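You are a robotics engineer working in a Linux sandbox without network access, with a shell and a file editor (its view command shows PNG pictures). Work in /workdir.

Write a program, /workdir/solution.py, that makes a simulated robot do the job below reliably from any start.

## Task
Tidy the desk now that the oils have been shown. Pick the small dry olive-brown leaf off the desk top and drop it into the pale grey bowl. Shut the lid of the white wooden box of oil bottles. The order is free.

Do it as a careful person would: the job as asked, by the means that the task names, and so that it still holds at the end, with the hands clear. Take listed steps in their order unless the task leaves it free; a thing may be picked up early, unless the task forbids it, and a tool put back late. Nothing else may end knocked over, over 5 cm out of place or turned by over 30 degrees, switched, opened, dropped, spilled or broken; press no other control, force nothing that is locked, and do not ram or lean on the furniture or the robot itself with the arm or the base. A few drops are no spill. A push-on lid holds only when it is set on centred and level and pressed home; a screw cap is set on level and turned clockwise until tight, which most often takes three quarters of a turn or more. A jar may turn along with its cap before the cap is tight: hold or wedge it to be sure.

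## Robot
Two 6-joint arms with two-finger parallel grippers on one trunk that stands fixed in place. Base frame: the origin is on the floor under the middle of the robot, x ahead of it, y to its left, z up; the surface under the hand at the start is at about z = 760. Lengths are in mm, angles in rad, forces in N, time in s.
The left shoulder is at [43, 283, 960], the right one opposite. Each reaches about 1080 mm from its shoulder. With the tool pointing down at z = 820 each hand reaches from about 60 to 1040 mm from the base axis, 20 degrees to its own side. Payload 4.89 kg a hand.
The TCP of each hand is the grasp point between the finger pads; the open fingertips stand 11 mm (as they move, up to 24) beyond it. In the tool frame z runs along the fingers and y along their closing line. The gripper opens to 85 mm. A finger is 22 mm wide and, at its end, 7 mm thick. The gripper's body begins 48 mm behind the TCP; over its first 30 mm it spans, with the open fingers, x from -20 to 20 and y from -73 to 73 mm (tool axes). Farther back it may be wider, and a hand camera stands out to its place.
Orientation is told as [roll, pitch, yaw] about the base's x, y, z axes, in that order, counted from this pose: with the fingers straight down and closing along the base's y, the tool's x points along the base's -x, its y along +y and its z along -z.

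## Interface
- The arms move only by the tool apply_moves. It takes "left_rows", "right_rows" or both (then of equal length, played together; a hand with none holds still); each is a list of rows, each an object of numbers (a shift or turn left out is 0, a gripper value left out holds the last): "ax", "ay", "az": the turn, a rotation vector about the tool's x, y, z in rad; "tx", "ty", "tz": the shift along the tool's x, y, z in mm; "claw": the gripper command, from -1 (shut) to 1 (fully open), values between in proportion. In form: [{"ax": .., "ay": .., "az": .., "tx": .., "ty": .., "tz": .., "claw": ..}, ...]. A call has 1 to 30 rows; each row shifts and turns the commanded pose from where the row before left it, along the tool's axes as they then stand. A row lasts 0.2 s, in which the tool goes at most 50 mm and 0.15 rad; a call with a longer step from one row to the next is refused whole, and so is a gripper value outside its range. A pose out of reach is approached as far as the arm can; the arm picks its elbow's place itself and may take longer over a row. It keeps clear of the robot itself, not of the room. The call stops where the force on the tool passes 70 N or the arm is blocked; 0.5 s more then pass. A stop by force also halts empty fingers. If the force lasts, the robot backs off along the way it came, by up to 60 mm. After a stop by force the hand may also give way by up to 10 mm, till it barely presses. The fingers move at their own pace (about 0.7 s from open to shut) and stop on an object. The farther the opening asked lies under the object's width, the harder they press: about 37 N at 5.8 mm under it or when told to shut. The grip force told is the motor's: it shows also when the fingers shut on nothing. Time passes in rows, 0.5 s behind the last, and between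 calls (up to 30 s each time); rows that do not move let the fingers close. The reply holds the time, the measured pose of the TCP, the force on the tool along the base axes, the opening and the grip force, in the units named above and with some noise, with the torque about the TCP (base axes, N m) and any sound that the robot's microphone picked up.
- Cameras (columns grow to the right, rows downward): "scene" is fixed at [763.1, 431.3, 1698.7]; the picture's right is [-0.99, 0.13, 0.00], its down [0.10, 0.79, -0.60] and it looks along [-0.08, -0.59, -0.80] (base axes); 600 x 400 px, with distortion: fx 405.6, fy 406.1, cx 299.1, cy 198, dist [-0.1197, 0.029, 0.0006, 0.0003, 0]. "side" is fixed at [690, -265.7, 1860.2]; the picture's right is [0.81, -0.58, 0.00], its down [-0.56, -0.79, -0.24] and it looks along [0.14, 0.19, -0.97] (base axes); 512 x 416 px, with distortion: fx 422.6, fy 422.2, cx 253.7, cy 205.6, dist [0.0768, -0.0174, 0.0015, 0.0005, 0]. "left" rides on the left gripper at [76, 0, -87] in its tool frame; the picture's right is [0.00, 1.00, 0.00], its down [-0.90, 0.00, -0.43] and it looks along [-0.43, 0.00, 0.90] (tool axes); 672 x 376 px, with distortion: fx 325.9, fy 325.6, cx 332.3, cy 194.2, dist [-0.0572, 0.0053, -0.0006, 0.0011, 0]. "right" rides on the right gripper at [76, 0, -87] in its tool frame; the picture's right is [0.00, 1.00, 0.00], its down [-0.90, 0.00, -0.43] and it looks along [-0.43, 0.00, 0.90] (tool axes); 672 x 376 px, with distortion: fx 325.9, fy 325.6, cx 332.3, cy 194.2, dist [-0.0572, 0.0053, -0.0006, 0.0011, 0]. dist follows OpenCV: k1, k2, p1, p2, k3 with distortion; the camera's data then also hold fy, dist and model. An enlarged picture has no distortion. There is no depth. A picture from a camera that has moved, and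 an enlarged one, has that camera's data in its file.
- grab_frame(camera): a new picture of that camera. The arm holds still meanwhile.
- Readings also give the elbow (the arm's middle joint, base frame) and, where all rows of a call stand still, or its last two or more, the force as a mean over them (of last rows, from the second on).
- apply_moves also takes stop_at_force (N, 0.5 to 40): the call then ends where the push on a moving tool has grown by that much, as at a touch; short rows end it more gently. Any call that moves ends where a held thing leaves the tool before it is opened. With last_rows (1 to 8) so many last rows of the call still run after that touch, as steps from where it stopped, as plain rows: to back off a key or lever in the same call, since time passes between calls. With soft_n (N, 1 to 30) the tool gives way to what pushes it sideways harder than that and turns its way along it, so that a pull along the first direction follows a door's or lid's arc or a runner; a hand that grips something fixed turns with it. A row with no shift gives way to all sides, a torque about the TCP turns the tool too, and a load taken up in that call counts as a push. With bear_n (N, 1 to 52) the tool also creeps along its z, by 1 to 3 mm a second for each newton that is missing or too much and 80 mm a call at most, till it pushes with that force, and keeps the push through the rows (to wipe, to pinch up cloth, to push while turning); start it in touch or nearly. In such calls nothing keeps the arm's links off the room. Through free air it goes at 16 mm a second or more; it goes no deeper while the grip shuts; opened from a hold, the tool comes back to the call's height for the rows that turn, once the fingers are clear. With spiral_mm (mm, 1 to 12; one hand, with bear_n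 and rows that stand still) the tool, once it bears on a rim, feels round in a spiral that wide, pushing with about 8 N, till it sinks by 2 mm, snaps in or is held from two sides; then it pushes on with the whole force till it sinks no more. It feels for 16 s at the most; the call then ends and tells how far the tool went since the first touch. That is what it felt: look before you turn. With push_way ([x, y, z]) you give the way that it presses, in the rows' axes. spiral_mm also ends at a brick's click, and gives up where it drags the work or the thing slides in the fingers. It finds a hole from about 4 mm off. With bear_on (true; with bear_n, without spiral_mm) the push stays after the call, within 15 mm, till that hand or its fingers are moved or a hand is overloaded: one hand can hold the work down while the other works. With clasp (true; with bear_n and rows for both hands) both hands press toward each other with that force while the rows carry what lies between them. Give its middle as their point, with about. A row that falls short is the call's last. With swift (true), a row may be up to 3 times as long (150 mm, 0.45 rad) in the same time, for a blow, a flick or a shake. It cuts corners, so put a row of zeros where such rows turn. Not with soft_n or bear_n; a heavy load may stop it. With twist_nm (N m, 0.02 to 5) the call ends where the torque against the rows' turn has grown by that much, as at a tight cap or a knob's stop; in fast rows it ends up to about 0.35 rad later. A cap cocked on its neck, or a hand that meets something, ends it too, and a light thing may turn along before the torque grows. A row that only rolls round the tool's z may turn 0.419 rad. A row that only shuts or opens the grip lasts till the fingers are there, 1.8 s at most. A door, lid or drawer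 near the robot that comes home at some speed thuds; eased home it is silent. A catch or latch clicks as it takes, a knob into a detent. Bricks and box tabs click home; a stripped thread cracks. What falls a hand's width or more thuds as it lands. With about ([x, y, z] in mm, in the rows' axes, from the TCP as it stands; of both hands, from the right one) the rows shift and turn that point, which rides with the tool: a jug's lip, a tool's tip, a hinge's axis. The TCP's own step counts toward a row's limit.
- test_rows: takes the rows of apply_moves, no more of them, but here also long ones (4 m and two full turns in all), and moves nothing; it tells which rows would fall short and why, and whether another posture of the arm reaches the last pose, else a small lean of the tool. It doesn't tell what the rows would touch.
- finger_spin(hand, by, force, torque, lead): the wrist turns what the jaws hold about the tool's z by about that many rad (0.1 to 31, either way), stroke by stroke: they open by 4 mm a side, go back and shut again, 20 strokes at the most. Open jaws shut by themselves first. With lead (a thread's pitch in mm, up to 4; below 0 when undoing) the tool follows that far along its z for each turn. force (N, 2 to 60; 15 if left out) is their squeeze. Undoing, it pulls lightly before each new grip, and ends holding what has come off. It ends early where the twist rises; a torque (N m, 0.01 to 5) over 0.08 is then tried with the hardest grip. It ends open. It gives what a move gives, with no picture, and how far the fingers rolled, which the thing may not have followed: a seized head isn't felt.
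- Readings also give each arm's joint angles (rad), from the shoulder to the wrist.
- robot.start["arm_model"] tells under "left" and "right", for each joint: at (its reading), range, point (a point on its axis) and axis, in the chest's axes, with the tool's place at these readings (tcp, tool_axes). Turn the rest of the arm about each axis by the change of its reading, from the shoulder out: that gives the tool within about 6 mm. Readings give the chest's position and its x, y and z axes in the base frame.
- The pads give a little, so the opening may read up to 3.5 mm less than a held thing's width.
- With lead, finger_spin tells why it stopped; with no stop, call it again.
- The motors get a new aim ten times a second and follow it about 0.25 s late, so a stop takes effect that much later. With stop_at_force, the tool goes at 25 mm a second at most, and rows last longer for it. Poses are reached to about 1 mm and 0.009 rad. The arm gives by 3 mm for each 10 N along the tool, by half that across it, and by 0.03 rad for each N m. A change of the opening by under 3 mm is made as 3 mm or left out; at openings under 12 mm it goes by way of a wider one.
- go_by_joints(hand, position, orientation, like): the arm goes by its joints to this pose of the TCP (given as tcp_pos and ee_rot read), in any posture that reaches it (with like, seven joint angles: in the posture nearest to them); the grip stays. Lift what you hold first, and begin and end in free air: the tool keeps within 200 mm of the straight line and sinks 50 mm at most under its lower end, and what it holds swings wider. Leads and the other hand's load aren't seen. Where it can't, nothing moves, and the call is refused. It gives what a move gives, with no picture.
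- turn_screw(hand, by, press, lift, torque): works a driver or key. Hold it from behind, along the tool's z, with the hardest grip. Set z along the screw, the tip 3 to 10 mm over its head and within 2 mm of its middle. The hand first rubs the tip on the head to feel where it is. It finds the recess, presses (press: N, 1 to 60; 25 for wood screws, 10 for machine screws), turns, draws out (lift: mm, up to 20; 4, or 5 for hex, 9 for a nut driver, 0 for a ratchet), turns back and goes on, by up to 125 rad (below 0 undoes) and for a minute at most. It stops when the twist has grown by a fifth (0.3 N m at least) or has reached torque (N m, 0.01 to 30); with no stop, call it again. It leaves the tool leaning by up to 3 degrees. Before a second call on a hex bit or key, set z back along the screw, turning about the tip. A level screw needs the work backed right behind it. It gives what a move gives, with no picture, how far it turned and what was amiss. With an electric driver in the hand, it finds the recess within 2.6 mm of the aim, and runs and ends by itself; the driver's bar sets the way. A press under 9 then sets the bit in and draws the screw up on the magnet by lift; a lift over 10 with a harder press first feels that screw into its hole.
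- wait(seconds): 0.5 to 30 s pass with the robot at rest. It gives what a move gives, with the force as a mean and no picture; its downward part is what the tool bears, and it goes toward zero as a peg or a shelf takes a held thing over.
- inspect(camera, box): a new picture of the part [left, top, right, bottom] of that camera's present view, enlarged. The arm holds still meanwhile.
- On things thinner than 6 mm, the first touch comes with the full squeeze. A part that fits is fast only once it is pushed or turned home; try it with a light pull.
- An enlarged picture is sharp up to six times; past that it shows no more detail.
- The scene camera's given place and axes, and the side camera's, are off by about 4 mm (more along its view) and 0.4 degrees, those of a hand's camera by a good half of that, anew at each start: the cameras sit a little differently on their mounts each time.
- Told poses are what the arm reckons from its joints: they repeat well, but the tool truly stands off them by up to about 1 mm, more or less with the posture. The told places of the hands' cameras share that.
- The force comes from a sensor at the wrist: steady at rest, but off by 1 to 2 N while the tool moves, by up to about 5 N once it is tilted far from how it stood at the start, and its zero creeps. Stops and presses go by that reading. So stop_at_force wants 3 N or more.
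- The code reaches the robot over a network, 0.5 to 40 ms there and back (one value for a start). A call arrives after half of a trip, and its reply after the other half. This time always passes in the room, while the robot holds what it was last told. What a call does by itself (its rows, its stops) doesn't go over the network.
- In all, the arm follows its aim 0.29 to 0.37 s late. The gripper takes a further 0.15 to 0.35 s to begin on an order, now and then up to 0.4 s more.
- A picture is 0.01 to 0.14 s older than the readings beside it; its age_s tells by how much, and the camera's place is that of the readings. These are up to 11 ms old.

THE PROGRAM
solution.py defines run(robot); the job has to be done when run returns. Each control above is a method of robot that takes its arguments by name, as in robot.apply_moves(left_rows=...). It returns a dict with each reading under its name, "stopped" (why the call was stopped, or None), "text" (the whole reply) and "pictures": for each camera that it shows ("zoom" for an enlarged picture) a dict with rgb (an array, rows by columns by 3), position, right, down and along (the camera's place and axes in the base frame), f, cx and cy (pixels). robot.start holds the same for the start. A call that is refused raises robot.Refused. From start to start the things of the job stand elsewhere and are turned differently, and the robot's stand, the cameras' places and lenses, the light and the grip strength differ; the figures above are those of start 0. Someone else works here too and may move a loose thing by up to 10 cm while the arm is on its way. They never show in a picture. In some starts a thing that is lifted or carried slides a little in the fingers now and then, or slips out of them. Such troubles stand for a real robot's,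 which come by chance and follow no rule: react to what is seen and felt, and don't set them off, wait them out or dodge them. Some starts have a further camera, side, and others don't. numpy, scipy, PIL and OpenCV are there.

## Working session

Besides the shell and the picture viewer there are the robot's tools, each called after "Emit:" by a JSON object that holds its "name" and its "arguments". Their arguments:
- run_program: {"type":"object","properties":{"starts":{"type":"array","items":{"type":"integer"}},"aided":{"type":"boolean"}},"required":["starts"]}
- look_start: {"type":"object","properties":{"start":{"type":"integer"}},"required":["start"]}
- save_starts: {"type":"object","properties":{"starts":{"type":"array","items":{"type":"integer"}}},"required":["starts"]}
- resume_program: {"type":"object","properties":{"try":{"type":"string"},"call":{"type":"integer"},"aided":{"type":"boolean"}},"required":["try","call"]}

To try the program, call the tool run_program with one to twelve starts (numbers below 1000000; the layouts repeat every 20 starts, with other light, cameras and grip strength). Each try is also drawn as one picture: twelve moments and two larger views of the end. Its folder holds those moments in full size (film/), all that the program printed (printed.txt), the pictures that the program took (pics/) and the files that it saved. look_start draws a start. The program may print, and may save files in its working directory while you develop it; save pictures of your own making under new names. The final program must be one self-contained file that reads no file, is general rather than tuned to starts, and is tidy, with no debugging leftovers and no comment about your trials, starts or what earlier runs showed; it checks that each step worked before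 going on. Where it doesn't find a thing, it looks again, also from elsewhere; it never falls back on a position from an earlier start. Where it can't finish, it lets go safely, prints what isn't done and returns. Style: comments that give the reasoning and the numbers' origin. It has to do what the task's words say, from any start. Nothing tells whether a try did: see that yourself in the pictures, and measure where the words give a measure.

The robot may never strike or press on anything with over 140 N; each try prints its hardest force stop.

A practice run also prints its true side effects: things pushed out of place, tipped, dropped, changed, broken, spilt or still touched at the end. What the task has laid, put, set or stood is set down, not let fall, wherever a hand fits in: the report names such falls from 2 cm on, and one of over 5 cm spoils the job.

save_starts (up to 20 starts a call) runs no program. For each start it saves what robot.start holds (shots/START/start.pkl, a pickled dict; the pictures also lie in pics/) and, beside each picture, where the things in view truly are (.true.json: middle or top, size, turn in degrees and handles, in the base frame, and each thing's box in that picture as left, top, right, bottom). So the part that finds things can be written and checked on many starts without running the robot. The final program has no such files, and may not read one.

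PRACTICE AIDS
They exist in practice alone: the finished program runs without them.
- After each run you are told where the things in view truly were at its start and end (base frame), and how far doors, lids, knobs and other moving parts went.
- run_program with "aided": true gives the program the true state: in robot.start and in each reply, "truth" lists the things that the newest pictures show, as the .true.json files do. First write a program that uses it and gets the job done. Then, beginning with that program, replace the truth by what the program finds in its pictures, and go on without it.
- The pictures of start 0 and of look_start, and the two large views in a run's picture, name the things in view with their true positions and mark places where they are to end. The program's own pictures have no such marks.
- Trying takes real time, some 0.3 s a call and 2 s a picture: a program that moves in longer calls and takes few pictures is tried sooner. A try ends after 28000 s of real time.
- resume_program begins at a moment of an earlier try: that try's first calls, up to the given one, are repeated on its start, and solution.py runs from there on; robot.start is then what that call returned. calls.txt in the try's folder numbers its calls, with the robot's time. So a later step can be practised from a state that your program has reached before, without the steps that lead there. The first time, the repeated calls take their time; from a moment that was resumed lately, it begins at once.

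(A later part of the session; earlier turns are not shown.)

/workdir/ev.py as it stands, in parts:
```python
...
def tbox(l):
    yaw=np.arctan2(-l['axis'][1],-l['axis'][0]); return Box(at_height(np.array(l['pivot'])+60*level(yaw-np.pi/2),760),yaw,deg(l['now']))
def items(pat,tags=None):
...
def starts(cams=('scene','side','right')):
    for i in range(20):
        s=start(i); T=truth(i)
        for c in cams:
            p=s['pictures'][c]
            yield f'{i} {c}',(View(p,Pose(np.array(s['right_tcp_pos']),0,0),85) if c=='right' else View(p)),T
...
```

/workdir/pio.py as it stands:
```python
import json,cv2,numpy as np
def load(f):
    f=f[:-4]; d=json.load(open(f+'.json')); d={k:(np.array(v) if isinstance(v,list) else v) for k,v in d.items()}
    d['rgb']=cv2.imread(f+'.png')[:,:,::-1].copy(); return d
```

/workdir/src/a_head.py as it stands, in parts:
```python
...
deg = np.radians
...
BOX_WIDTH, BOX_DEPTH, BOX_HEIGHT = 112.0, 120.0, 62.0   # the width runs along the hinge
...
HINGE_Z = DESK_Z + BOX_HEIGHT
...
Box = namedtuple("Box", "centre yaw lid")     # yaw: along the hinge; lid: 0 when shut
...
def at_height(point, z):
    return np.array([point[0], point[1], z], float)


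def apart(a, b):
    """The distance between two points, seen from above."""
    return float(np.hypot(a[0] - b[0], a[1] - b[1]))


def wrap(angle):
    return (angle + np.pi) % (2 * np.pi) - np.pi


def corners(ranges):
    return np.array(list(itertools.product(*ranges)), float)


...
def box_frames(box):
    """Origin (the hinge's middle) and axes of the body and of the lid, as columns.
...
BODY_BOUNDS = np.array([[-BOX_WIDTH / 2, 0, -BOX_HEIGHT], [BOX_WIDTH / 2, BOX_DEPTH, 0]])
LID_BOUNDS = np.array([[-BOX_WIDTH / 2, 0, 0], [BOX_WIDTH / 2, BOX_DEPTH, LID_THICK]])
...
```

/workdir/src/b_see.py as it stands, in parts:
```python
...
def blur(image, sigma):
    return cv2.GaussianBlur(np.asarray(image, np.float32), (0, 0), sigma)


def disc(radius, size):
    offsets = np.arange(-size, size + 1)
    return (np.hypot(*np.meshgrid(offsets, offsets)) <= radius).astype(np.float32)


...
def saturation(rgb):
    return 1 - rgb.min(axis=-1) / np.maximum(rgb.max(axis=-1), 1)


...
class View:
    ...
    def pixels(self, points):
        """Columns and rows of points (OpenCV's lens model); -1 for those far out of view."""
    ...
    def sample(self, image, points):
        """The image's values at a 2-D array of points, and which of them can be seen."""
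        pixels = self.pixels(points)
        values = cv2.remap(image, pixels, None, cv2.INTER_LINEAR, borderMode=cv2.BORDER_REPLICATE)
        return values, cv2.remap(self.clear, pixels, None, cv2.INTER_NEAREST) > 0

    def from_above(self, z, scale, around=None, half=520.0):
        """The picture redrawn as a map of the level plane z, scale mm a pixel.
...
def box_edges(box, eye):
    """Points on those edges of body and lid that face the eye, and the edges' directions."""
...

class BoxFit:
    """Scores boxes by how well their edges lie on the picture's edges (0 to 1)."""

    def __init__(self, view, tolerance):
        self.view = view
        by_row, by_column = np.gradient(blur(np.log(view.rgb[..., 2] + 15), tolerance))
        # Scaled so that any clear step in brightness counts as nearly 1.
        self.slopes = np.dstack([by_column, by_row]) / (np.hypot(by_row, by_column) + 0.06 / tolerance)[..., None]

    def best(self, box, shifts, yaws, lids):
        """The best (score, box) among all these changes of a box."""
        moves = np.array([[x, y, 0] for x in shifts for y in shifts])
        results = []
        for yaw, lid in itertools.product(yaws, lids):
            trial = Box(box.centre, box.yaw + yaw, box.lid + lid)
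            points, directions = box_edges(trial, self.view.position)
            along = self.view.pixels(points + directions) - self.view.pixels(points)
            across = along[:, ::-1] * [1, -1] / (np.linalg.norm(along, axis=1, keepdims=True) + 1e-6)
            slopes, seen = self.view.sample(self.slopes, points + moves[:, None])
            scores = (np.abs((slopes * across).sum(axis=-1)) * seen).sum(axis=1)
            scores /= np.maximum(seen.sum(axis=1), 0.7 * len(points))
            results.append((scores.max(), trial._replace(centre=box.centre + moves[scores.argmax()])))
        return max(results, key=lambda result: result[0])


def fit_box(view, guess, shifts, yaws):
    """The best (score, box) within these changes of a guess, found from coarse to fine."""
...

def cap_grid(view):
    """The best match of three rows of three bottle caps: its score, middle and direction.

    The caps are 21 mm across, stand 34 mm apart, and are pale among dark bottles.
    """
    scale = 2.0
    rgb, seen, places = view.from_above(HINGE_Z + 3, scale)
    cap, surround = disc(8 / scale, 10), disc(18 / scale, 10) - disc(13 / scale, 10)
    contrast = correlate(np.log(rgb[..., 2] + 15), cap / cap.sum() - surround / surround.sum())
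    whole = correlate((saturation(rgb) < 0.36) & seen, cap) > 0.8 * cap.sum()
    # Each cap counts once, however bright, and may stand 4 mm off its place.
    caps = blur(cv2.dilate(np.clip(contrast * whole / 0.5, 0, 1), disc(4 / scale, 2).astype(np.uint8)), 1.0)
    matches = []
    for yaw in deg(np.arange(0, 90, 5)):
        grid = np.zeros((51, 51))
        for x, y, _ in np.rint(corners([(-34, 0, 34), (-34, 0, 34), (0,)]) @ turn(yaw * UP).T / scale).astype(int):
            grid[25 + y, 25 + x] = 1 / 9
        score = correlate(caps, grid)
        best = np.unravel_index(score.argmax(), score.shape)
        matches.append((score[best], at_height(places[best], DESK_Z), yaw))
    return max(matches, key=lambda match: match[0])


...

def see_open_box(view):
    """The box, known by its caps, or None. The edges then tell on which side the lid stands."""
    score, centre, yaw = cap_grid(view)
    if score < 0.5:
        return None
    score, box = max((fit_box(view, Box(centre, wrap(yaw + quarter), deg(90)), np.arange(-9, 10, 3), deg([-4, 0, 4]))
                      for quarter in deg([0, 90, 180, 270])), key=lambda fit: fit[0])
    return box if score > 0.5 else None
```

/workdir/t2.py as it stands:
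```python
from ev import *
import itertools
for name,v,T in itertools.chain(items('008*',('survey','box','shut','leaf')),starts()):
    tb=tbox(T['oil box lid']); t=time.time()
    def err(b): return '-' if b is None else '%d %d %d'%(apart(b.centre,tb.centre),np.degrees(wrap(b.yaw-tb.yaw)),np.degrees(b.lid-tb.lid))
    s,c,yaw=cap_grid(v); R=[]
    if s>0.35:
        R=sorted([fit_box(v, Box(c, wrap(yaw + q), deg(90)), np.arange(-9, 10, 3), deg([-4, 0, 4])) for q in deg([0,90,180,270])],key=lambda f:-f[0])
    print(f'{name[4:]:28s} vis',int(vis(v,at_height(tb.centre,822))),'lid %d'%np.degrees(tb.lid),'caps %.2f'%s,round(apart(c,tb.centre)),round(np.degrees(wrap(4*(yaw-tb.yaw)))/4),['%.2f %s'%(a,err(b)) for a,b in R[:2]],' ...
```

```bash
cd /workdir && python3 - <<'E'
s=open('src/b_see.py').read()
old=s[s.index("            along = self.view.pixels(points + directions)"):s.index("            scores /= np.maximum(seen.sum")]
new='''            along = self.view.pixels(points + directions) - self.view.pixels(points)
            along /= np.linalg.norm(along, axis=1, keepdims=True) + 1e-6
            slopes, seen = self.view.sample(self.slopes, points + moves[:, None])
            # Slopes across an edge count for it, slopes along it against: clutter cancels out.
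            votes = (slopes ** 2).sum(axis=-1) - 2 * (slopes * along).sum(axis=-1) ** 2
            scores = (votes * seen).sum(axis=1)
'''
s=s.replace(old,new)
open('src/b_see.py','w').write(s)
E
sed -i 's/{name\[4:\]:28s}/{name[-28:]:28s}/; s/if s>0.35:/if s>0.66:/' t2.py; python3 t2.py | grep -v '\[\]'
```

```text
008_start21/007_right survey vis 1 lid 86 caps 1.00 10 2 ['0.38 10 90 12', '0.38 4 0 7'] 0.6s
008_start21/012_right box    vis 1 lid 86 caps 1.00 8 2 ['0.46 3 0 -1', '0.40 4 88 6'] 0.6s
008_start21/019_right shut   vis 1 lid 0 caps 0.68 254 -28 ['0.29 259 150 114', '0.16 259 -32 57'] 0.5s
008_start27/004_right survey vis 1 lid 86 caps 0.92 47 2 ['0.21 47 -90 -15', '0.20 46 86 5'] 0.5s
008_start27/007_right survey vis 1 lid 86 caps 0.76 39 2 ['0.30 31 -174 15', '0.22 42 -91 -4'] 0.5s
008_start27/009_right survey vis 1 lid 86 caps 1.00 8 2 ['0.46 3 0 7', '0.42 6 -91 -3'] 0.5s
008_start27/012_right box    vis 1 lid 86 caps 1.00 6 2 ['0.48 2 0 -1', '0.45 4 89 2'] 0.6s
008_start27/018_right shut   vis 1 lid 0 caps 0.68 257 -28 ['0.25 262 -29 57', '0.18 270 57 119'] 0.6s
008_start34/005_right survey vis 0 lid 86 caps 0.79 74 2 ['0.18 69 175 -14', '0.14 79 -1 11'] 0.5s
008_start34/007_right survey vis 0 lid 86 caps 0.69 46 2 ['0.30 43 -178 15', '0.18 50 -92 -6'] 0.5s
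008_start34/010_right survey vis 1 lid 86 caps 1.00 7 2 ['0.41 6 88 -4', '0.34 3 -174 23'] 0.5s
008_start34/012_right box    vis 1 lid 86 caps 1.00 4 2 ['0.50 1 179 -26', '0.45 1 0 -1'] 0.5s
008_start37/005_right survey vis 1 lid 86 caps 0.87 39 2 ['0.18 31 -177 -21', '0.13 36 91 -8'] 0.5s
008_start37/007_right survey vis 1 lid 86 caps 0.99 13 2 ['0.45 9 179 -21', '0.37 11 89 2'] 0.5s
008_start37/010_right survey vis 1 lid 86 caps 0.85 47 -3 ['0.33 36 90 0', '0.22 54 178 15'] 0.5s
008_start37/012_right box    vis 1 lid 86 caps 1.00 8 2 ['0.42 7 88 3', '0.39 1 178 15'] 0.6s
008_start37/019_right shut   vis 1 lid 0 caps 0.67 534 27 ['0.32 525 -65 57', '0.22 521 -151 77'] 0.5s
008_start37/047_right leaf   vis 1 lid 0 caps 0.66 379 -28 ['0.14 373 -117 117', '0.14 375 56 98'] 0.5s
0 scene                      vis 1 lid 86 caps 0.82 6 2 ['0.44 5 0 1', '0.29 0 -179 -19'] 0.5s
0 side                       vis 1 lid 86 caps 1.00 33 -3 ['0.41 23 88 2', '0.40 23 -90 0'] 0.5s
1 scene                      vis 1 lid 86 caps 1.00 8 -3 ['0.41 7 0 0', '0.37 9 -91 26'] 0.6s
1 side                       vis 1 lid 86 caps 1.00 4 -3 ['0.41 7 0 0', '0.38 10 -90 31'] 0.5s
2 scene                      vis 1 lid 86 caps 1.00 19 2 ['0.39 11 0 -1', '0.27 13 -88 -6'] 0.6s
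2 side                       vis 1 lid 86 caps 0.98 9 2 ['0.38 3 0 0', '0.28 8 86 23'] 0.5s
3 scene                      vis 1 lid 86 caps 1.00 1 2 ['0.53 1 0 0', '0.32 3 -178 -17'] 0.5s
3 side                       vis 1 lid 86 caps 1.00 8 -3 ['0.45 5 0 0', '0.38 5 179 29'] 0.5s
4 scene                      vis 1 lid 86 caps 1.00 7 2 ['0.40 6 0 0', '0.31 9 -89 -5'] 0.5s
4 side                       vis 1 lid 86 caps 1.00 9 2 ['0.38 11 0 2', '0.35 13 -91 9'] 0.5s
4 right                      vis 1 lid 86 caps 1.00 5 2 ['0.29 2 178 -25', '0.28 7 87 13'] 0.5s
5 scene                      vis 1 lid 86 caps 1.00 8 -3 ['0.42 5 0 0', '0.34 4 -89 -7'] 0.5s
5 side                       vis 1 lid 86 caps 1.00 6 -3 ['0.57 9 0 2', '0.40 8 179 -3'] 0.5s
5 right                      vis 1 lid 86 caps 0.89 31 2 ['0.17 17 90 6', '0.17 17 -177 19'] 0.5s
6 scene                      vis 1 lid 86 caps 1.00 11 -3 ['0.47 8 0 0', '0.43 7 -179 25'] 0.5s
6 side                       vis 1 lid 86 caps 0.71 7 2 ['0.35 9 2 2', '0.34 2 -179 -23'] 0.5s
7 scene                      vis 1 lid 86 caps 1.00 11 -3 ['0.42 8 0 1', '0.37 10 -93 14'] 0.5s
7 side                       vis 1 lid 86 caps 1.00 3 2 ['0.47 5 0 0', '0.40 5 -178 8'] 0.5s
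8 scene                      vis 1 lid 86 caps 1.00 12 -3 ['0.45 13 0 0', '0.36 15 -90 28'] 0.5s
8 side                       vis 1 lid 86 caps 0.99 3 2 ['0.48 1 0 0', '0.43 2 178 0'] 0.5s
9 scene                      vis 1 lid 86 caps 1.00 13 -3 ['0.39 17 -2 0', '0.31 14 -93 8'] 0.5s
9 side                       vis 1 lid 86 caps 0.98 7 2 ['0.45 8 0 0', '0.40 8 86 4'] 0.5s
10 scene                     vis 1 lid 86 caps 1.00 6 -3 ['0.47 2 0 0', '0.40 2 179 30'] 0.5s
10 side                      vis 1 lid 86 caps 1.00 10 -3 ['0.43 12 0 0', '0.31 14 -90 16'] 0.5s
10 right                     vis 1 lid 86 caps 0.84 33 -8 ['0.28 17 75 5', '0.25 19 164 -21'] 0.5s
11 scene                     vis 1 lid 86 caps 1.00 6 -3 ['0.37 10 0 1', '0.28 9 -89 1'] 0.5s
11 side                      vis 1 lid 86 caps 0.97 2 2 ['0.40 4 0 1', '0.28 3 84 14'] 0.5s
12 scene                     vis 1 lid 86 caps 1.00 12 -3 ['0.43 14 0 0', '0.35 14 -89 -5'] 0.5s
12 side                      vis 1 lid 86 caps 1.00 3 2 ['0.49 6 178 29', '0.49 6 0 0'] 0.5s
13 scene                     vis 1 lid 86 caps 1.00 9 -3 ['0.45 11 0 0', '0.35 9 -91 -9'] 0.5s
13 side                      vis 1 lid 86 caps 1.00 2 -3 ['0.43 0 0 0', '0.32 1 179 15'] 0.5s
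14 scene                     vis 1 lid 86 caps 0.75 10 2 ['0.42 11 2 2', '0.34 7 -179 -21'] 0.5s
14 side                      vis 1 lid 86 caps 1.00 39 -3 ['0.30 26 179 19', '0.30 31 -91 -26'] 0.5s
14 right                     vis 1 lid 86 caps 0.88 34 -3 ['0.17 22 169 -26', '0.16 22 2 -22'] 0.5s
15 scene                     vis 1 lid 86 caps 1.00 4 2 ['0.39 8 0 1', '0.33 10 -89 -5'] 0.5s
15 side                      vis 1 lid 86 caps 1.00 4 -3 ['0.39 6 -1 1', '0.33 9 -93 9'] 0.5s
16 scene                     vis 1 lid 86 caps 0.99 4 2 ['0.48 3 0 0', '0.40 7 -88 5'] 0.5s
16 side                      vis 1 lid 86 caps 1.00 4 -3 ['0.40 0 0 0', '0.34 0 179 25'] 0.5s
17 scene                     vis 1 lid 86 caps 1.00 23 2 ['0.40 24 0 1', '0.31 20 -89 -3'] 0.5s
17 side                      vis 1 lid 86 caps 1.00 12 2 ['0.39 8 0 0', '0.33 12 -91 24'] 0.5s
18 scene                     vis 1 lid 86 caps 1.00 7 2 ['0.48 11 0 1', '0.35 11 91 -17'] 0.5s
18 side                      vis 1 lid 86 caps 1.00 5 -3 ['0.40 3 -1 0', '0.36 3 -179 26'] 0.5s
19 scene                     vis 1 lid 86 caps 1.00 9 2 ['0.43 8 0 0', '0.31 11 90 -17'] 0.6s
19 side                      vis 1 lid 86 caps 1.00 13 -3 ['0.39 16 0 0', '0.31 21 -179 22'] 0.6s
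```

```bash
cd /workdir && cat > t3.py <<'E'
from ev import *
import itertools
ims=[]
for name,v,T in itertools.chain(items('008*',('box',)),itertools.islice(starts(('scene','side')),0,16)):
    tb=tbox(T['oil box lid'])
    q=v.pixels(at_height(tb.centre,830)[None])[0]; r=int(150*v.camera['f']/np.linalg.norm(tb.centre-v.position))
    rgb=blur(v.rgb,0.7); sat=saturation(rgb)
    g=np.hypot(*np.gradient(blur(np.log(v.rgb[...,2]+15),1.0)))
    def crop(a): return cv2.resize(cv2.getRectSubPix(a.astype(np.float32),(2*r,2*r),tuple(map(float,q))),(220,220))
    a=crop(v.rgb); 
    s=cv2.applyColorMap((crop(sat)*255).astype(np.uint8),cv2.COLORMAP_JET)[...,::-1]
    e=np.dstack([np.clip(crop(g)/0.15,0,1)*255]*3)
    ims.append(np.hstack([a,s]).astype(np.uint8))
rows=[np.hstack(ims[i:i+4]) for i in range(0,20,4)]
from PIL import Image; Image.fromarray(np.vstack(rows)).save('v/m.png')
E
python3 t3.py
```

```text
(no output)
```

View /workdir/v/m.png

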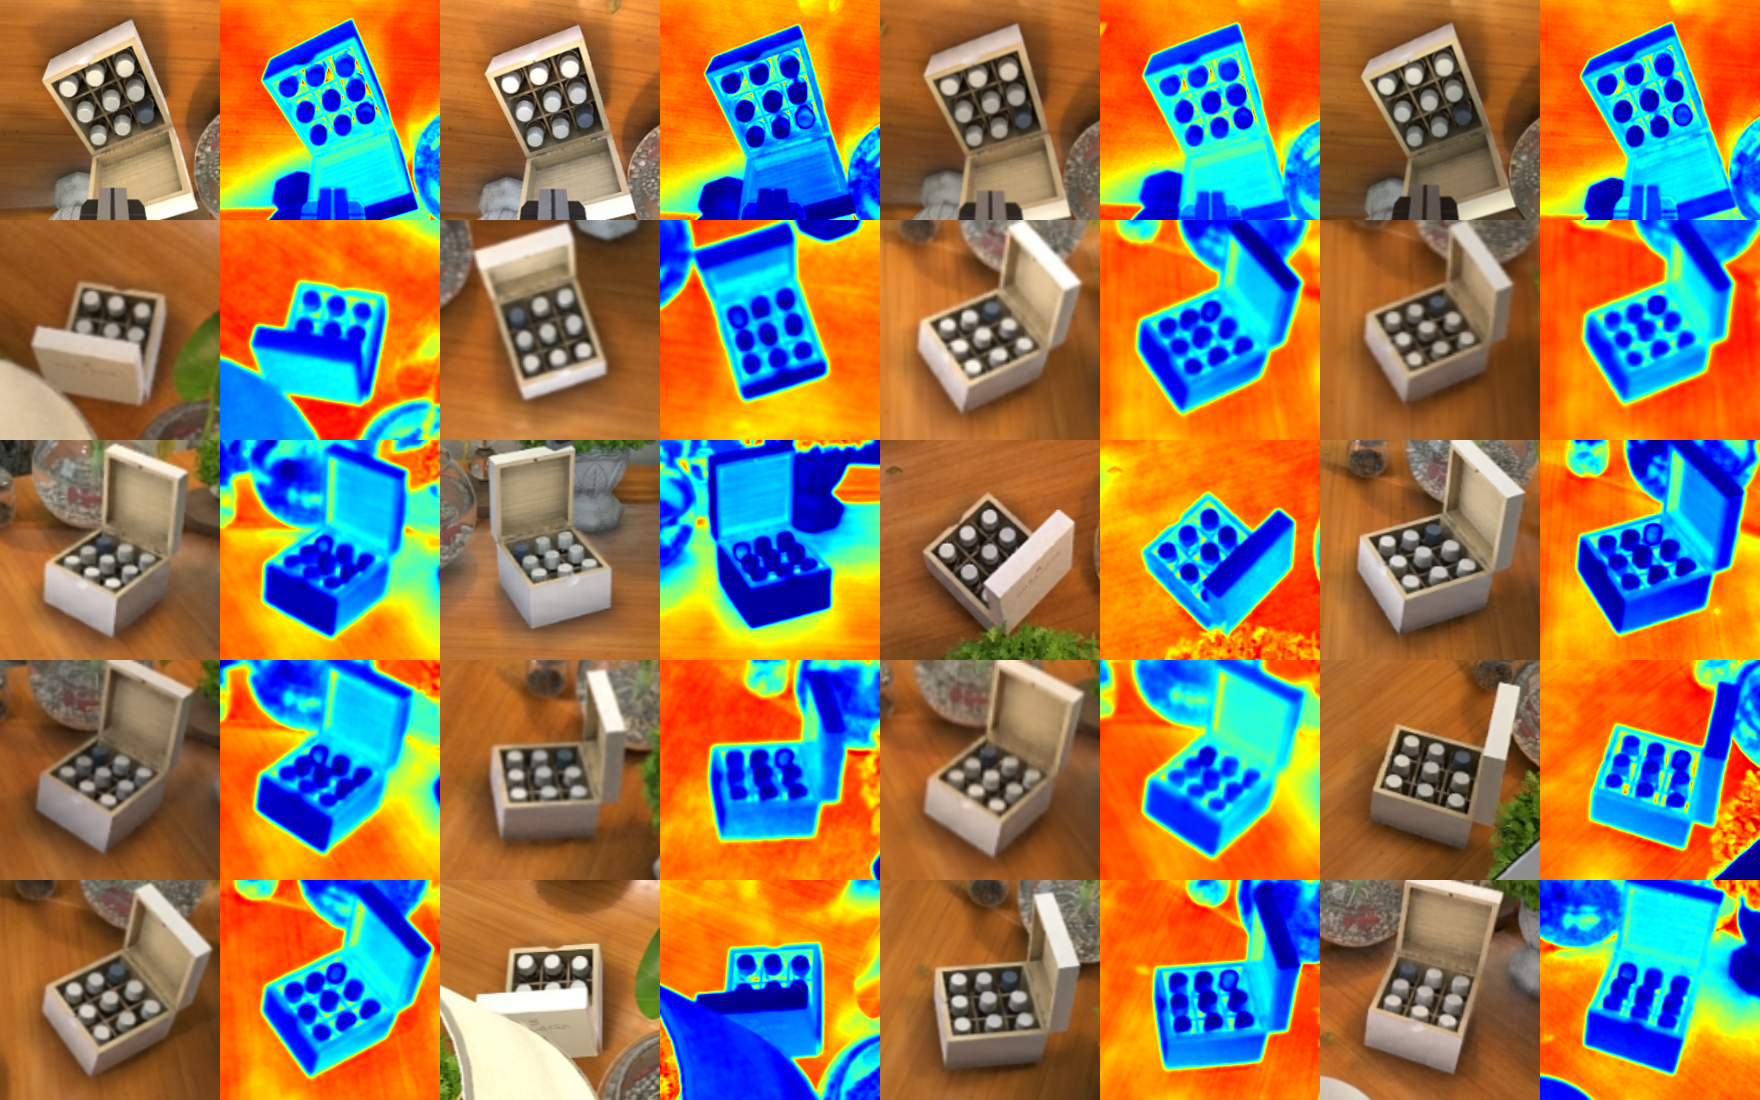

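```bash
cd /workdir && python3 - <<'E'
s=open('src/b_see.py').read()
a=s.index('def see_open_box(view)')
s=s[:a]+'''def lid_support(view, box):
    """How much of the open lid's outline is box-coloured rather than desk-coloured.

    In units of the lid's area, -1 to 1. The raw wood inside has a saturation under 0.5.
    """
    hinge, body, lid = box_frames(box)
    outline = np.zeros_like(view.clear)
    for axes, bounds, value in ((lid, LID_BOUNDS, 1), (body, BODY_BOUNDS, 0)):
        pixels = view.pixels(hinge + corners(bounds.T) @ axes.T)
        if (pixels == -1).all(axis=1).any():
            return 0.0
        cv2.fillConvexPoly(outline, cv2.convexHull(pixels.astype(np.int32)), value)
    votes = np.where(saturation(view.rgb[(outline & view.clear) > 0]) < 0.53, 1, -2).sum()
    pixel = np.linalg.norm(hinge - view.position) / view.camera["f"]
    return np.clip(votes * pixel ** 2 / (BOX_WIDTH * BOX_DEPTH), -1, 1)


def see_open_box(view):
    """The box, known by its caps, or None. Each of its four sides is tried for the hinge."""
    score, centre, yaw = cap_grid(view)
    if score < 0.7:
        return None
    fits = [fit_box(view, Box(centre, wrap(yaw + quarter), deg(90)), np.arange(-12, 13, 3), deg([-4, 0, 4]))
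            for quarter in deg([0, 90, 180, 270])]
    score, box = max(fits, key=lambda fit: fit[0] + 0.2 * lid_support(view, fit[1]))
    return box if score > 0.33 and lid_support(view, box) > 0.1 else None
'''
open('src/b_see.py','w').write(s)
E
cat > t2.py <<'E'
from ev import *
import itertools
for name,v,T in itertools.chain(items('008*',('survey','box','shut','leaf')),starts()):
    tb=tbox(T['oil box lid']); t=time.time()
    def err(b): return '-' if b is None else '%d %d %d'%(apart(b.centre,tb.centre),np.degrees(wrap(b.yaw-tb.yaw)),np.degrees(b.lid-tb.lid))
    s,c,yaw=cap_grid(v); R=[]
    if s<0.66: continue
    R=[fit_box(v, Box(c, wrap(yaw + q), deg(90)), np.arange(-12, 13, 3), deg([-4, 0, 4])) for q in deg([0,90,180,270])]
    R=sorted([(a,lid_support(v,b),b) for a,b in R],key=lambda f:-f[0]-0.2*f[1])
    print(f'{name[-24:]:24s}','caps %.2f'%s,round(apart(c,tb.centre)),['%.2f %.2f: %s'%(a,l,err(b)) for a,l,b in R[:2]])
E
python3 t2.py
```

```text
start21/007_right survey caps 1.00 10 ['0.33 1.00: 4 179 -28', '0.29 0.51: 8 -91 -20']
08_start21/012_right box caps 1.00 8 ['0.46 0.61: 3 0 -1', '0.40 -0.64: 4 88 6']
8_start21/019_right shut caps 0.68 254 ['0.30 0.00: 263 150 114', '0.14 0.00: 265 -118 121']
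start27/004_right survey caps 0.92 47 ['0.22 0.69: 42 -2 -4', '0.24 -0.00: 48 175 -13']
start27/007_right survey caps 0.76 39 ['0.30 0.11: 31 -174 15', '0.22 0.03: 45 -91 -4']
start27/009_right survey caps 1.00 8 ['0.46 0.54: 3 0 7', '0.42 -0.04: 6 -91 -3']
08_start27/012_right box caps 1.00 6 ['0.48 0.55: 2 0 -1', '0.45 -0.71: 4 89 2']
8_start27/018_right shut caps 0.68 257 ['0.27 0.00: 260 152 109', '0.11 0.00: 268 -119 110']
start34/005_right survey caps 0.79 74 ['0.14 0.69: 73 -4 23', '0.18 0.05: 66 176 -25']
start34/007_right survey caps 0.69 46 ['0.30 0.12: 43 -178 15', '0.18 0.02: 50 -92 -6']
start34/010_right survey caps 1.00 7 ['0.34 -0.00: 3 -174 23', '0.33 0.00: 6 -91 -27']
08_start34/012_right box caps 1.00 4 ['0.45 0.59: 1 0 -1', '0.50 -0.41: 1 179 -26']
start37/005_right survey caps 0.87 39 ['0.20 0.04: 30 179 -21', '0.17 0.04: 52 -91 -18']
start37/007_right survey caps 0.99 13 ['0.45 0.39: 9 179 -21', '0.37 0.00: 11 89 2']
start37/010_right survey caps 0.85 47 ['0.21 0.47: 32 -2 2', '0.30 -0.60: 42 87 1']
08_start37/012_right box caps 1.00 8 ['0.39 0.61: 15 0 4', '0.42 -0.70: 7 88 3']
8_start37/019_right shut caps 0.67 534 ['0.25 0.57: 525 -159 82', '0.27 0.27: 543 -66 58']
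8_start37/047_right leaf caps 0.66 379 ['0.19 0.00: 376 150 117', '0.16 -0.04: 372 59 106']
0 scene                  caps 0.82 6 ['0.44 0.16: 5 0 1', '0.29 -0.66: 0 -179 -19']
0 side                   caps 1.00 33 ['0.34 0.85: 33 -1 18', '0.37 -0.23: 18 179 18']
1 scene                  caps 1.00 8 ['0.41 0.78: 7 0 0', '0.37 -0.31: 9 -91 26']
1 side                   caps 1.00 4 ['0.41 0.51: 7 0 0', '0.38 -0.20: 10 -90 31']
2 scene                  caps 1.00 19 ['0.39 0.91: 11 0 -1', '0.27 0.55: 13 -88 -6']
2 side                   caps 0.98 9 ['0.38 1.00: 3 0 0', '0.24 0.32: 3 179 22']
3 scene                  caps 1.00 1 ['0.53 0.24: 1 0 0', '0.32 -0.64: 3 -178 -17']
3 side                   caps 1.00 8 ['0.45 0.93: 5 0 0', '0.29 0.31: 9 -90 6']
4 scene                  caps 1.00 7 ['0.40 0.96: 6 0 0', '0.31 0.45: 9 -89 -5']
4 side                   caps 1.00 9 ['0.38 0.52: 11 0 2', '0.35 0.17: 13 -91 9']
4 right                  caps 1.00 5 ['0.28 0.83: 3 0 7', '0.29 0.41: 2 178 -25']
5 scene                  caps 1.00 8 ['0.42 0.89: 5 0 0', '0.34 0.33: 4 -89 -7']
5 side                   caps 1.00 6 ['0.57 0.37: 9 0 2', '0.36 -0.04: 9 -89 24']
5 right                  caps 0.89 31 ['0.20 0.11: 14 178 18', '0.20 0.00: 14 90 17']
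6 scene                  caps 1.00 11 ['0.47 0.75: 8 0 0', '0.43 -0.30: 7 -179 25']
6 side                   caps 0.71 7 ['0.35 0.17: 9 2 2', '0.34 -0.67: 2 -179 -23']
7 scene                  caps 1.00 11 ['0.42 0.58: 8 0 1', '0.37 0.14: 10 -93 14']
7 side                   caps 1.00 3 ['0.47 1.00: 5 0 0', '0.40 -0.09: 5 -178 8']
8 scene                  caps 1.00 12 ['0.45 0.76: 13 0 0', '0.36 -0.36: 15 -90 28']
8 side                   caps 0.99 3 ['0.48 0.95: 1 0 0', '0.43 0.13: 2 178 0']
9 scene                  caps 1.00 13 ['0.39 0.88: 17 -2 0', '0.31 0.31: 14 -93 8']
9 side                   caps 0.98 7 ['0.45 0.97: 8 0 0', '0.35 0.30: 12 177 5']
10 scene                 caps 1.00 6 ['0.47 0.94: 2 0 0', '0.40 -0.38: 2 179 30']
10 side                  caps 1.00 10 ['0.43 0.86: 12 0 0', '0.31 -0.09: 14 -90 16']
10 right                 caps 0.84 33 ['0.27 0.16: 19 164 -5', '0.20 0.38: 22 -14 -28']
11 scene                 caps 1.00 6 ['0.37 1.00: 10 0 1', '0.28 0.46: 9 -89 1']
11 side                  caps 0.97 2 ['0.40 1.00: 4 0 1', '0.25 0.33: 1 -94 -17']
12 scene                 caps 1.00 12 ['0.43 1.00: 14 0 0', '0.35 0.32: 14 -89 -5']
12 side                  caps 1.00 3 ['0.49 0.88: 6 0 0', '0.49 -0.05: 6 178 29']
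13 scene                 caps 1.00 9 ['0.45 0.95: 11 0 0', '0.35 0.27: 9 -91 -9']
13 side                  caps 1.00 2 ['0.43 0.61: 0 0 0', '0.29 0.22: 13 -96 -4']
14 scene                 caps 0.75 10 ['0.42 0.16: 11 2 2', '0.34 -0.59: 7 -179 -21']
14 side                  caps 1.00 39 ['0.24 0.59: 23 0 23', '0.30 0.24: 31 -91 -26']
14 right                 caps 0.88 34 ['0.23 0.72: 17 -10 -18', '0.19 0.30: 17 175 -16']
15 scene                 caps 1.00 4 ['0.39 0.98: 8 0 1', '0.33 0.43: 10 -89 -5']
15 side                  caps 1.00 4 ['0.39 0.36: 6 -1 1', '0.33 0.17: 9 -93 9']
16 scene                 caps 0.99 4 ['0.48 1.00: 3 0 0', '0.40 -0.08: 7 -88 5']
16 side                  caps 1.00 4 ['0.40 0.73: 0 0 0', '0.26 0.24: 1 -90 10']
17 scene                 caps 1.00 23 ['0.40 0.80: 24 0 1', '0.31 0.42: 20 -89 -3']
17 side                  caps 1.00 12 ['0.39 0.50: 8 0 0', '0.33 0.11: 12 -91 24']
18 scene                 caps 1.00 7 ['0.48 1.00: 11 0 1', '0.35 -0.13: 11 91 -17']
18 side                  caps 1.00 5 ['0.40 0.65: 3 -1 0', '0.29 0.30: 7 -91 10']
19 scene                 caps 1.00 9 ['0.43 1.00: 8 0 0', '0.31 -0.04: 11 90 -17']
19 side                  caps 1.00 13 ['0.39 0.66: 16 0 0', '0.28 0.14: 17 -92 20']
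```

```bash
cd /workdir && cat > t3.py <<'E'
from ev import *
ims=[]
for name,v,T in items('008*',('box',)):
    tb=tbox(T['oil box lid']); b=see_open_box(v)
    q=v.pixels(at_height(tb.centre,830)[None])[0]
    x0,y0=int(q[0]-110),20; k=3
    im=cv2.resize(v.rgb[y0:y0+260,x0:x0+220].astype(np.uint8),None,fx=k,fy=k,interpolation=cv2.INTER_CUBIC)
    for bb,col in((tb,(0,255,0)),(b,(255,0,255))):
        for p in v.pixels(box_edges(bb,v.position)[0]): cv2.circle(im,(int((p[0]-x0+.5)*k),int((p[1]-y0+.5)*k)),2,col,-1)
    ims.append(im); print(name,b,tb, BoxFit(v,1.0).best(tb,np.arange(-4,5),deg([-1,0,1]),deg([-2,0,2])))
from PIL import Image; Image.fromarray(np.hstack([ims[0],ims[2],ims[3]])).save('v/m.png')
E
python3 t3.py
```

```text
008_start21/012_right box Box(centre=array([897.48858946,  71.13601946, 760.        ]), yaw=np.float64(-0.2967059728390357), lid=np.float64(1.48352986419518)) Box(centre=array([900.649379  ,  71.56346153, 760.        ]), yaw=np.float64(-0.29336701182970965), lid=np.float64(1.5027284859671177)) (np.float32(0.45624942), Box(centre=array([898.649379  ,  71.56346153, 760.        ]), yaw=np.float64(-0.29336701182970965), lid=np.float64(1.467821900927231)))
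008_start27/012_right box Box(centre=array([792.01824988, 106.62340452, 760.        ]), yaw=np.float64(-0.2967059728390357), lid=np.float64(1.48352986419518)) Box(centre=array([794.649379  , 106.56346153, 760.        ]), yaw=np.float64(-0.29336701182970965), lid=np.float64(1.5044738152191122)) (np.float32(0.48749635), Box(centre=array([792.649379  , 106.56346153, 760.        ]), yaw=np.float64(-0.29336701182970965), lid=np.float64(1.5393804002589988)))
008_start34/012_right box Box(centre=array([828.92611607, 142.82879464, 760.        ]), yaw=np.float64(-0.2967059728390357), lid=np.float64(1.48352986419518)) Box(centre=array([829.649379  , 141.56346153, 760.        ]), yaw=np.float64(-0.29336701182970965), lid=np.float64(1.5027284859671177)) (np.float32(0.45464373), Box(centre=array([829.649379  , 142.56346153, 760.        ]), yaw=np.float64(-0.29336701182970965), lid=np.float64(1.467821900927231)))
008_start37/012_right box Box(centre=array([825.24776577,  56.86125706, 760.        ]), yaw=np.float64(-0.2967059728390357), lid=np.float64(1.5882496193148399)) Box(centre=array([829.649379  ,  71.56346153, 760.        ]), yaw=np.float64(-0.29336701182970965), lid=np.float64(1.5027284859671177)) (np.float32(0.43775743), Box(centre=array([828.649379  ,  69.56346153, 760.        ]), yaw=np.float64(-0.29336701182970965), lid=np.float64(1.467821900927231)))
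```

View /workdir/v/m.png

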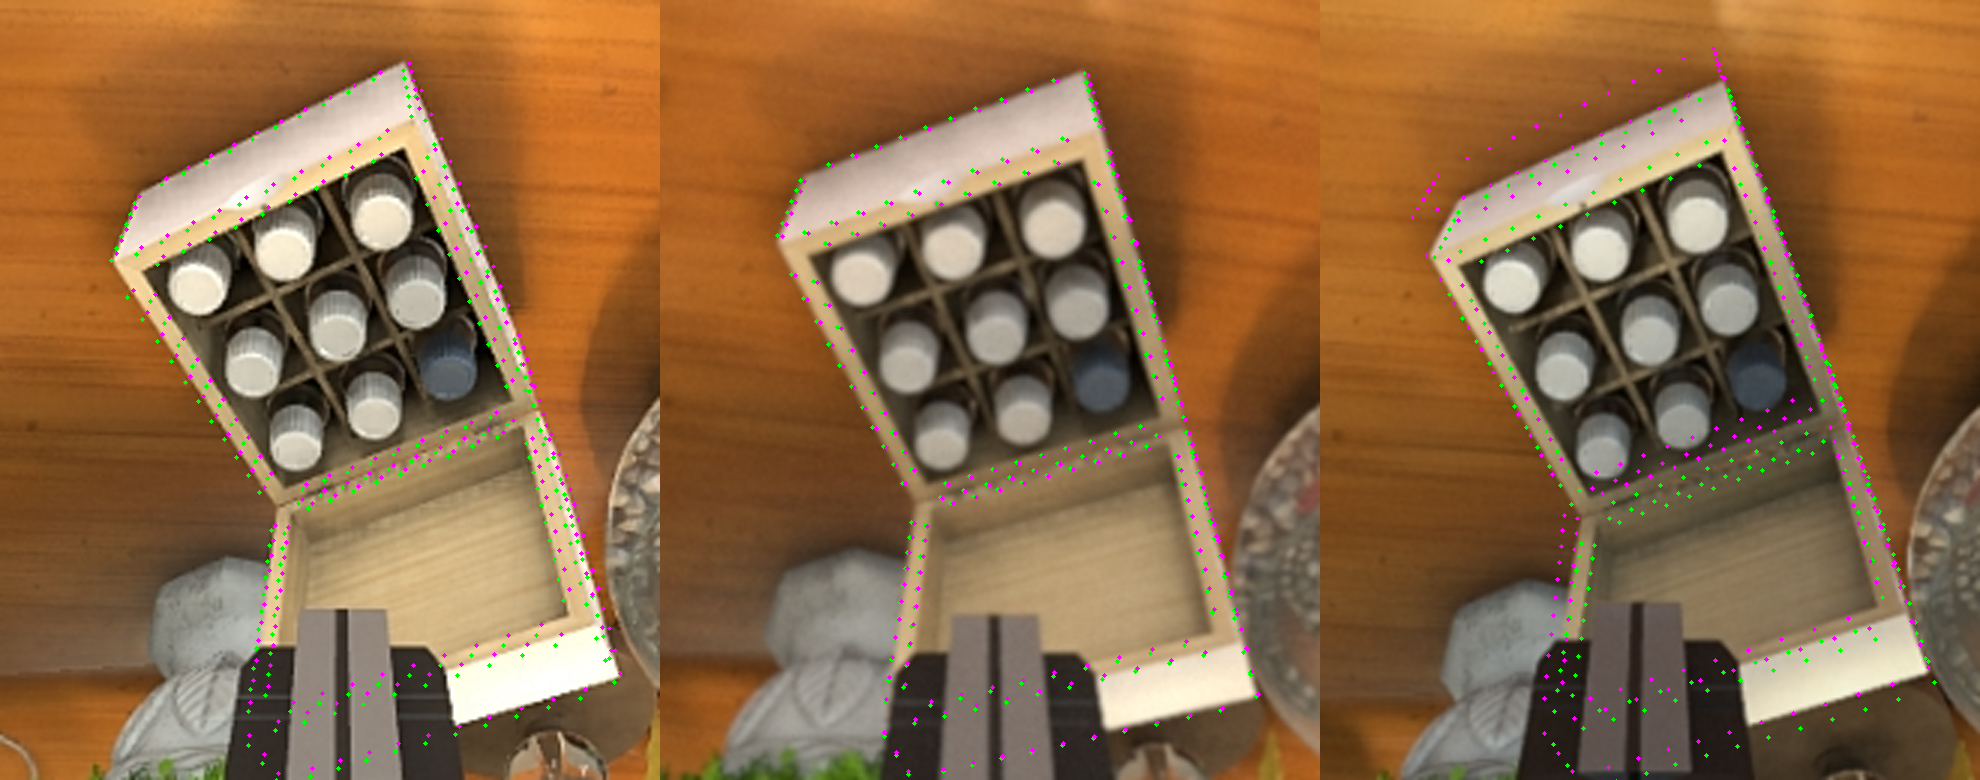

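```bash
cd /workdir && python3 - <<'E'
s=open('src/b_see.py').read()
a=s.index('class BoxFit'); b=s.index('def cap_grid')
s=s[:a]+'''def fit_box(view, guess, shifts, yaws, lids):
    """The (score, box) whose edges lie best on the picture's, among these changes of a guess.

    A score of 1 would mean a sharp edge all along the model; a true fit has about 0.45.
    """
    by_row, by_column = np.gradient(blur(np.log(view.rgb[..., 2] + 15), 1.0))
    # Scaled so that any clear step in brightness counts as nearly 1.
    slope_image = np.dstack([by_column, by_row]) / (np.hypot(by_row, by_column) + 0.06)[..., None]
    moves = corners([shifts, shifts, (0,)])
    fits = []
    for yaw, lid in itertools.product(yaws, lids):
        box = Box(guess.centre, wrap(guess.yaw + yaw), guess.lid + lid)
        points, directions = box_edges(box, view.position)
        along = view.pixels(points + directions) - view.pixels(points)
        along /= np.linalg.norm(along, axis=1, keepdims=True) + 1e-6
        slopes, seen = view.sample(slope_image, points + moves[:, None])
        # Slopes across an edge count for it, slopes along it against: clutter cancels out.
        votes = (slopes ** 2).sum(axis=-1) - 2 * (slopes * along).sum(axis=-1) ** 2
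        scores = (votes * seen).sum(axis=1) / np.maximum(seen.sum(axis=1), 0.7 * len(points))
        fits.append((scores.max(), box._replace(centre=box.centre + moves[scores.argmax()])))
    return max(fits, key=lambda fit: fit[0])


def polish_box(view, box):
    """The best (score, box) in the finest steps."""
    steps = np.arange(-2, 3)
    return fit_box(view, box, steps, deg(1) * steps, deg(1.5) * steps if box.lid else [0])


'''+s[b:]
s=s.replace("view.from_above(HINGE_Z + 3, scale)","view.from_above(HINGE_Z, scale)")
s=s.replace("np.clip(contrast * whole / 0.5, 0, 1), disc(4 / scale, 2)","np.tanh(np.maximum(contrast, 0) * whole / 0.6), disc(4 / scale, 2)")
a=s.index('    fits = [fit_box(view, Box(centre, wrap(yaw + quarter)')
s=s[:a]+'''    fits = [polish_box(view, fit_box(view, Box(centre, yaw + quarter, deg(90)), np.arange(-8, 9, 2),
                                     deg([-3, 0, 3]), deg(np.arange(-18, 19, 6)))[1])
            for quarter in deg([0, 90, 180, 270])]
    score, box = max(fits, key=lambda fit: fit[0] + 0.2 * lid_support(view, fit[1]))
    return box if score > 0.35 and lid_support(view, box) > 0.15 else None
'''
open('src/b_see.py','w').write(s)
E
cat > t2.py <<'E'
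from ev import *
import itertools
for name,v,T in itertools.chain(items('008*',('survey','box','shut','leaf')),starts()):
    tb=tbox(T['oil box lid']); t=time.time()
    def err(b): return '-' if b is None else '%d %d %d'%(apart(b.centre,tb.centre),np.degrees(wrap(b.yaw-tb.yaw)),np.degrees(b.lid-tb.lid))
    s,c,yaw=cap_grid(v); R=[]
    if s<0.6: continue
    R=[polish_box(v, fit_box(v, Box(c, yaw + q, deg(90)), np.arange(-8, 9, 2),deg([-3, 0, 3]), deg(np.arange(-18, 19, 6)))[1]) for q in deg([0,90,180,270])]
    R=sorted([(a,lid_support(v,b),b) for a,b in R],key=lambda f:-f[0]-0.2*f[1])
    print(f'{name[-20:]:20s}','%.2f'%s,round(apart(c,tb.centre)),*['| %.2f %.2f: %s'%(a,l,err(b)) for a,l,b in R[:2]])
print(time.time()-t)
E
python3 t2.py
```

```text
t21/007_right survey 0.88 6 | 0.30 0.52: 5 178 15 | 0.39 0.00: 3 0 6
tart21/012_right box 0.97 5 | 0.43 0.66: 1 0 17 | 0.36 -0.58: 8 89 3
t27/004_right survey 0.83 5 | 0.43 0.85: 3 -1 0 | 0.38 0.02: 2 178 -14
t27/007_right survey 0.64 35 | 0.29 0.19: 39 -174 3 | 0.21 0.11: 30 -90 -5
t27/009_right survey 0.95 4 | 0.49 0.55: 3 -1 0 | 0.49 -0.11: 8 -89 0
tart27/012_right box 0.96 5 | 0.48 0.56: 2 0 0 | 0.41 -0.57: 8 -90 -14
t34/005_right survey 0.66 46 | 0.12 0.49: 45 0 -11 | 0.18 0.11: 35 -179 -17
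t34/010_right survey 0.92 3 | 0.42 -0.39: 6 89 -3 | 0.33 -0.01: 5 -175 23
tart34/012_right box 0.95 2 | 0.46 0.58: 1 0 -2 | 0.43 -0.44: 7 178 12
t37/005_right survey 0.75 35 | 0.18 0.00: 27 -179 -3 | 0.10 0.17: 25 1 5
t37/007_right survey 0.86 9 | 0.44 0.41: 7 179 -17 | 0.36 0.00: 12 89 3
t37/010_right survey 0.74 45 | 0.20 0.48: 35 -3 3 | 0.36 -0.36: 37 179 23
tart37/012_right box 0.95 6 | 0.44 0.56: 2 0 -2 | 0.42 -0.69: 7 88 3
0 scene              0.73 5 | 0.44 0.18: 5 0 2 | 0.23 -0.46: 7 -92 -14
0 side               0.94 0 | 0.47 0.43: 2 -1 -9 | 0.47 0.00: 9 178 9
1 scene              0.93 6 | 0.42 0.75: 4 0 0 | 0.38 -0.35: 6 -178 24
1 side               0.94 7 | 0.41 0.49: 7 0 0 | 0.33 -0.04: 9 -90 18
2 scene              0.90 13 | 0.39 0.91: 12 0 0 | 0.27 0.57: 13 -90 -6
2 side               0.83 4 | 0.38 1.00: 3 0 0 | 0.21 0.50: 6 -93 -14
3 scene              0.89 2 | 0.53 0.23: 1 0 0 | 0.35 -0.70: 1 -179 -15
3 side               0.94 6 | 0.44 0.91: 5 0 0 | 0.29 0.26: 8 -90 3
4 scene              0.89 6 | 0.40 0.96: 6 0 0 | 0.31 0.45: 9 -89 -5
4 side               0.92 8 | 0.37 0.53: 10 -1 2 | 0.35 0.17: 13 -91 9
4 right              0.87 3 | 0.29 0.84: 3 0 -5 | 0.29 0.28: 2 178 -6
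5 scene              0.91 7 | 0.42 0.89: 6 0 0 | 0.35 -0.38: 3 -91 23
5 side               0.96 7 | 0.56 0.38: 9 0 3 | 0.39 -0.07: 3 -88 24
5 right              0.74 30 | 0.17 0.10: 19 -177 20 | 0.17 0.00: 19 91 6
6 scene              0.94 10 | 0.46 0.74: 8 0 0 | 0.42 -0.31: 8 179 24
6 side               0.63 7 | 0.37 0.16: 3 3 0 | 0.24 -0.43: 6 -90 -12
7 scene              0.95 8 | 0.41 0.58: 9 -1 2 | 0.37 0.14: 16 -93 11
7 side               0.89 4 | 0.47 1.00: 5 0 0 | 0.40 -0.12: 5 -178 9
8 scene              0.93 12 | 0.45 0.75: 15 0 0 | 0.34 -0.34: 14 -91 24
8 side               0.85 2 | 0.47 0.97: 1 0 2 | 0.43 0.14: 2 178 0
9 scene              0.92 16 | 0.39 0.87: 15 -1 2 | 0.31 0.33: 15 -92 6
9 side               0.85 7 | 0.45 0.97: 8 0 0 | 0.32 0.27: 6 -91 -17
10 scene             0.94 2 | 0.47 0.94: 3 0 0 | 0.32 -0.16: 3 -91 17
10 side              0.92 14 | 0.43 0.85: 12 0 0 | 0.33 0.37: 14 -89 -3
10 right             0.70 32 | 0.18 0.39: 21 -13 -15 | 0.19 0.14: 23 167 3
11 scene             0.87 11 | 0.37 1.00: 10 0 0 | 0.29 0.52: 9 -90 -9
11 side              0.84 6 | 0.40 1.00: 5 0 2 | 0.29 0.17: 7 86 18
12 scene             0.91 15 | 0.43 1.00: 14 0 0 | 0.35 0.32: 14 -89 -5
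12 side              0.90 5 | 0.49 0.86: 7 0 0 | 0.48 0.03: 6 178 -9
13 scene             0.90 12 | 0.45 0.94: 12 0 0 | 0.35 0.28: 9 -91 -9
13 side              0.95 1 | 0.44 0.59: 1 0 0 | 0.33 0.10: 5 -91 9
14 scene             0.66 10 | 0.42 0.15: 10 2 2 | 0.29 -0.47: 9 -89 -9
14 side              0.96 10 | 0.50 0.73: 10 0 0 | 0.40 -0.32: 8 179 21
14 right             0.75 34 | 0.14 0.62: 22 -5 -15 | 0.17 0.00: 22 171 15
15 scene             0.85 7 | 0.39 0.97: 8 0 2 | 0.33 0.44: 10 -89 -5
15 side              0.94 4 | 0.42 0.37: 3 0 0 | 0.34 0.17: 9 -93 9
16 scene             0.86 4 | 0.47 1.00: 3 0 0 | 0.36 -0.10: 2 -179 8
16 side              0.93 0 | 0.40 0.71: 1 0 0 | 0.26 0.24: 2 -90 11
17 scene             0.90 26 | 0.40 0.81: 25 0 2 | 0.31 0.42: 20 -89 -3
17 side              0.89 10 | 0.39 0.50: 9 0 0 | 0.33 0.12: 13 -91 24
18 scene             0.87 13 | 0.48 1.00: 12 0 0 | 0.36 -0.17: 7 90 -14
18 side              0.92 4 | 0.40 0.64: 3 -1 0 | 0.29 0.30: 8 -91 11
19 scene             0.86 9 | 0.43 1.00: 7 0 0 | 0.33 -0.06: 6 90 -14
19 side              0.93 17 | 0.39 0.65: 16 0 0 | 0.28 0.15: 15 -91 20
0.23602032661437988
```

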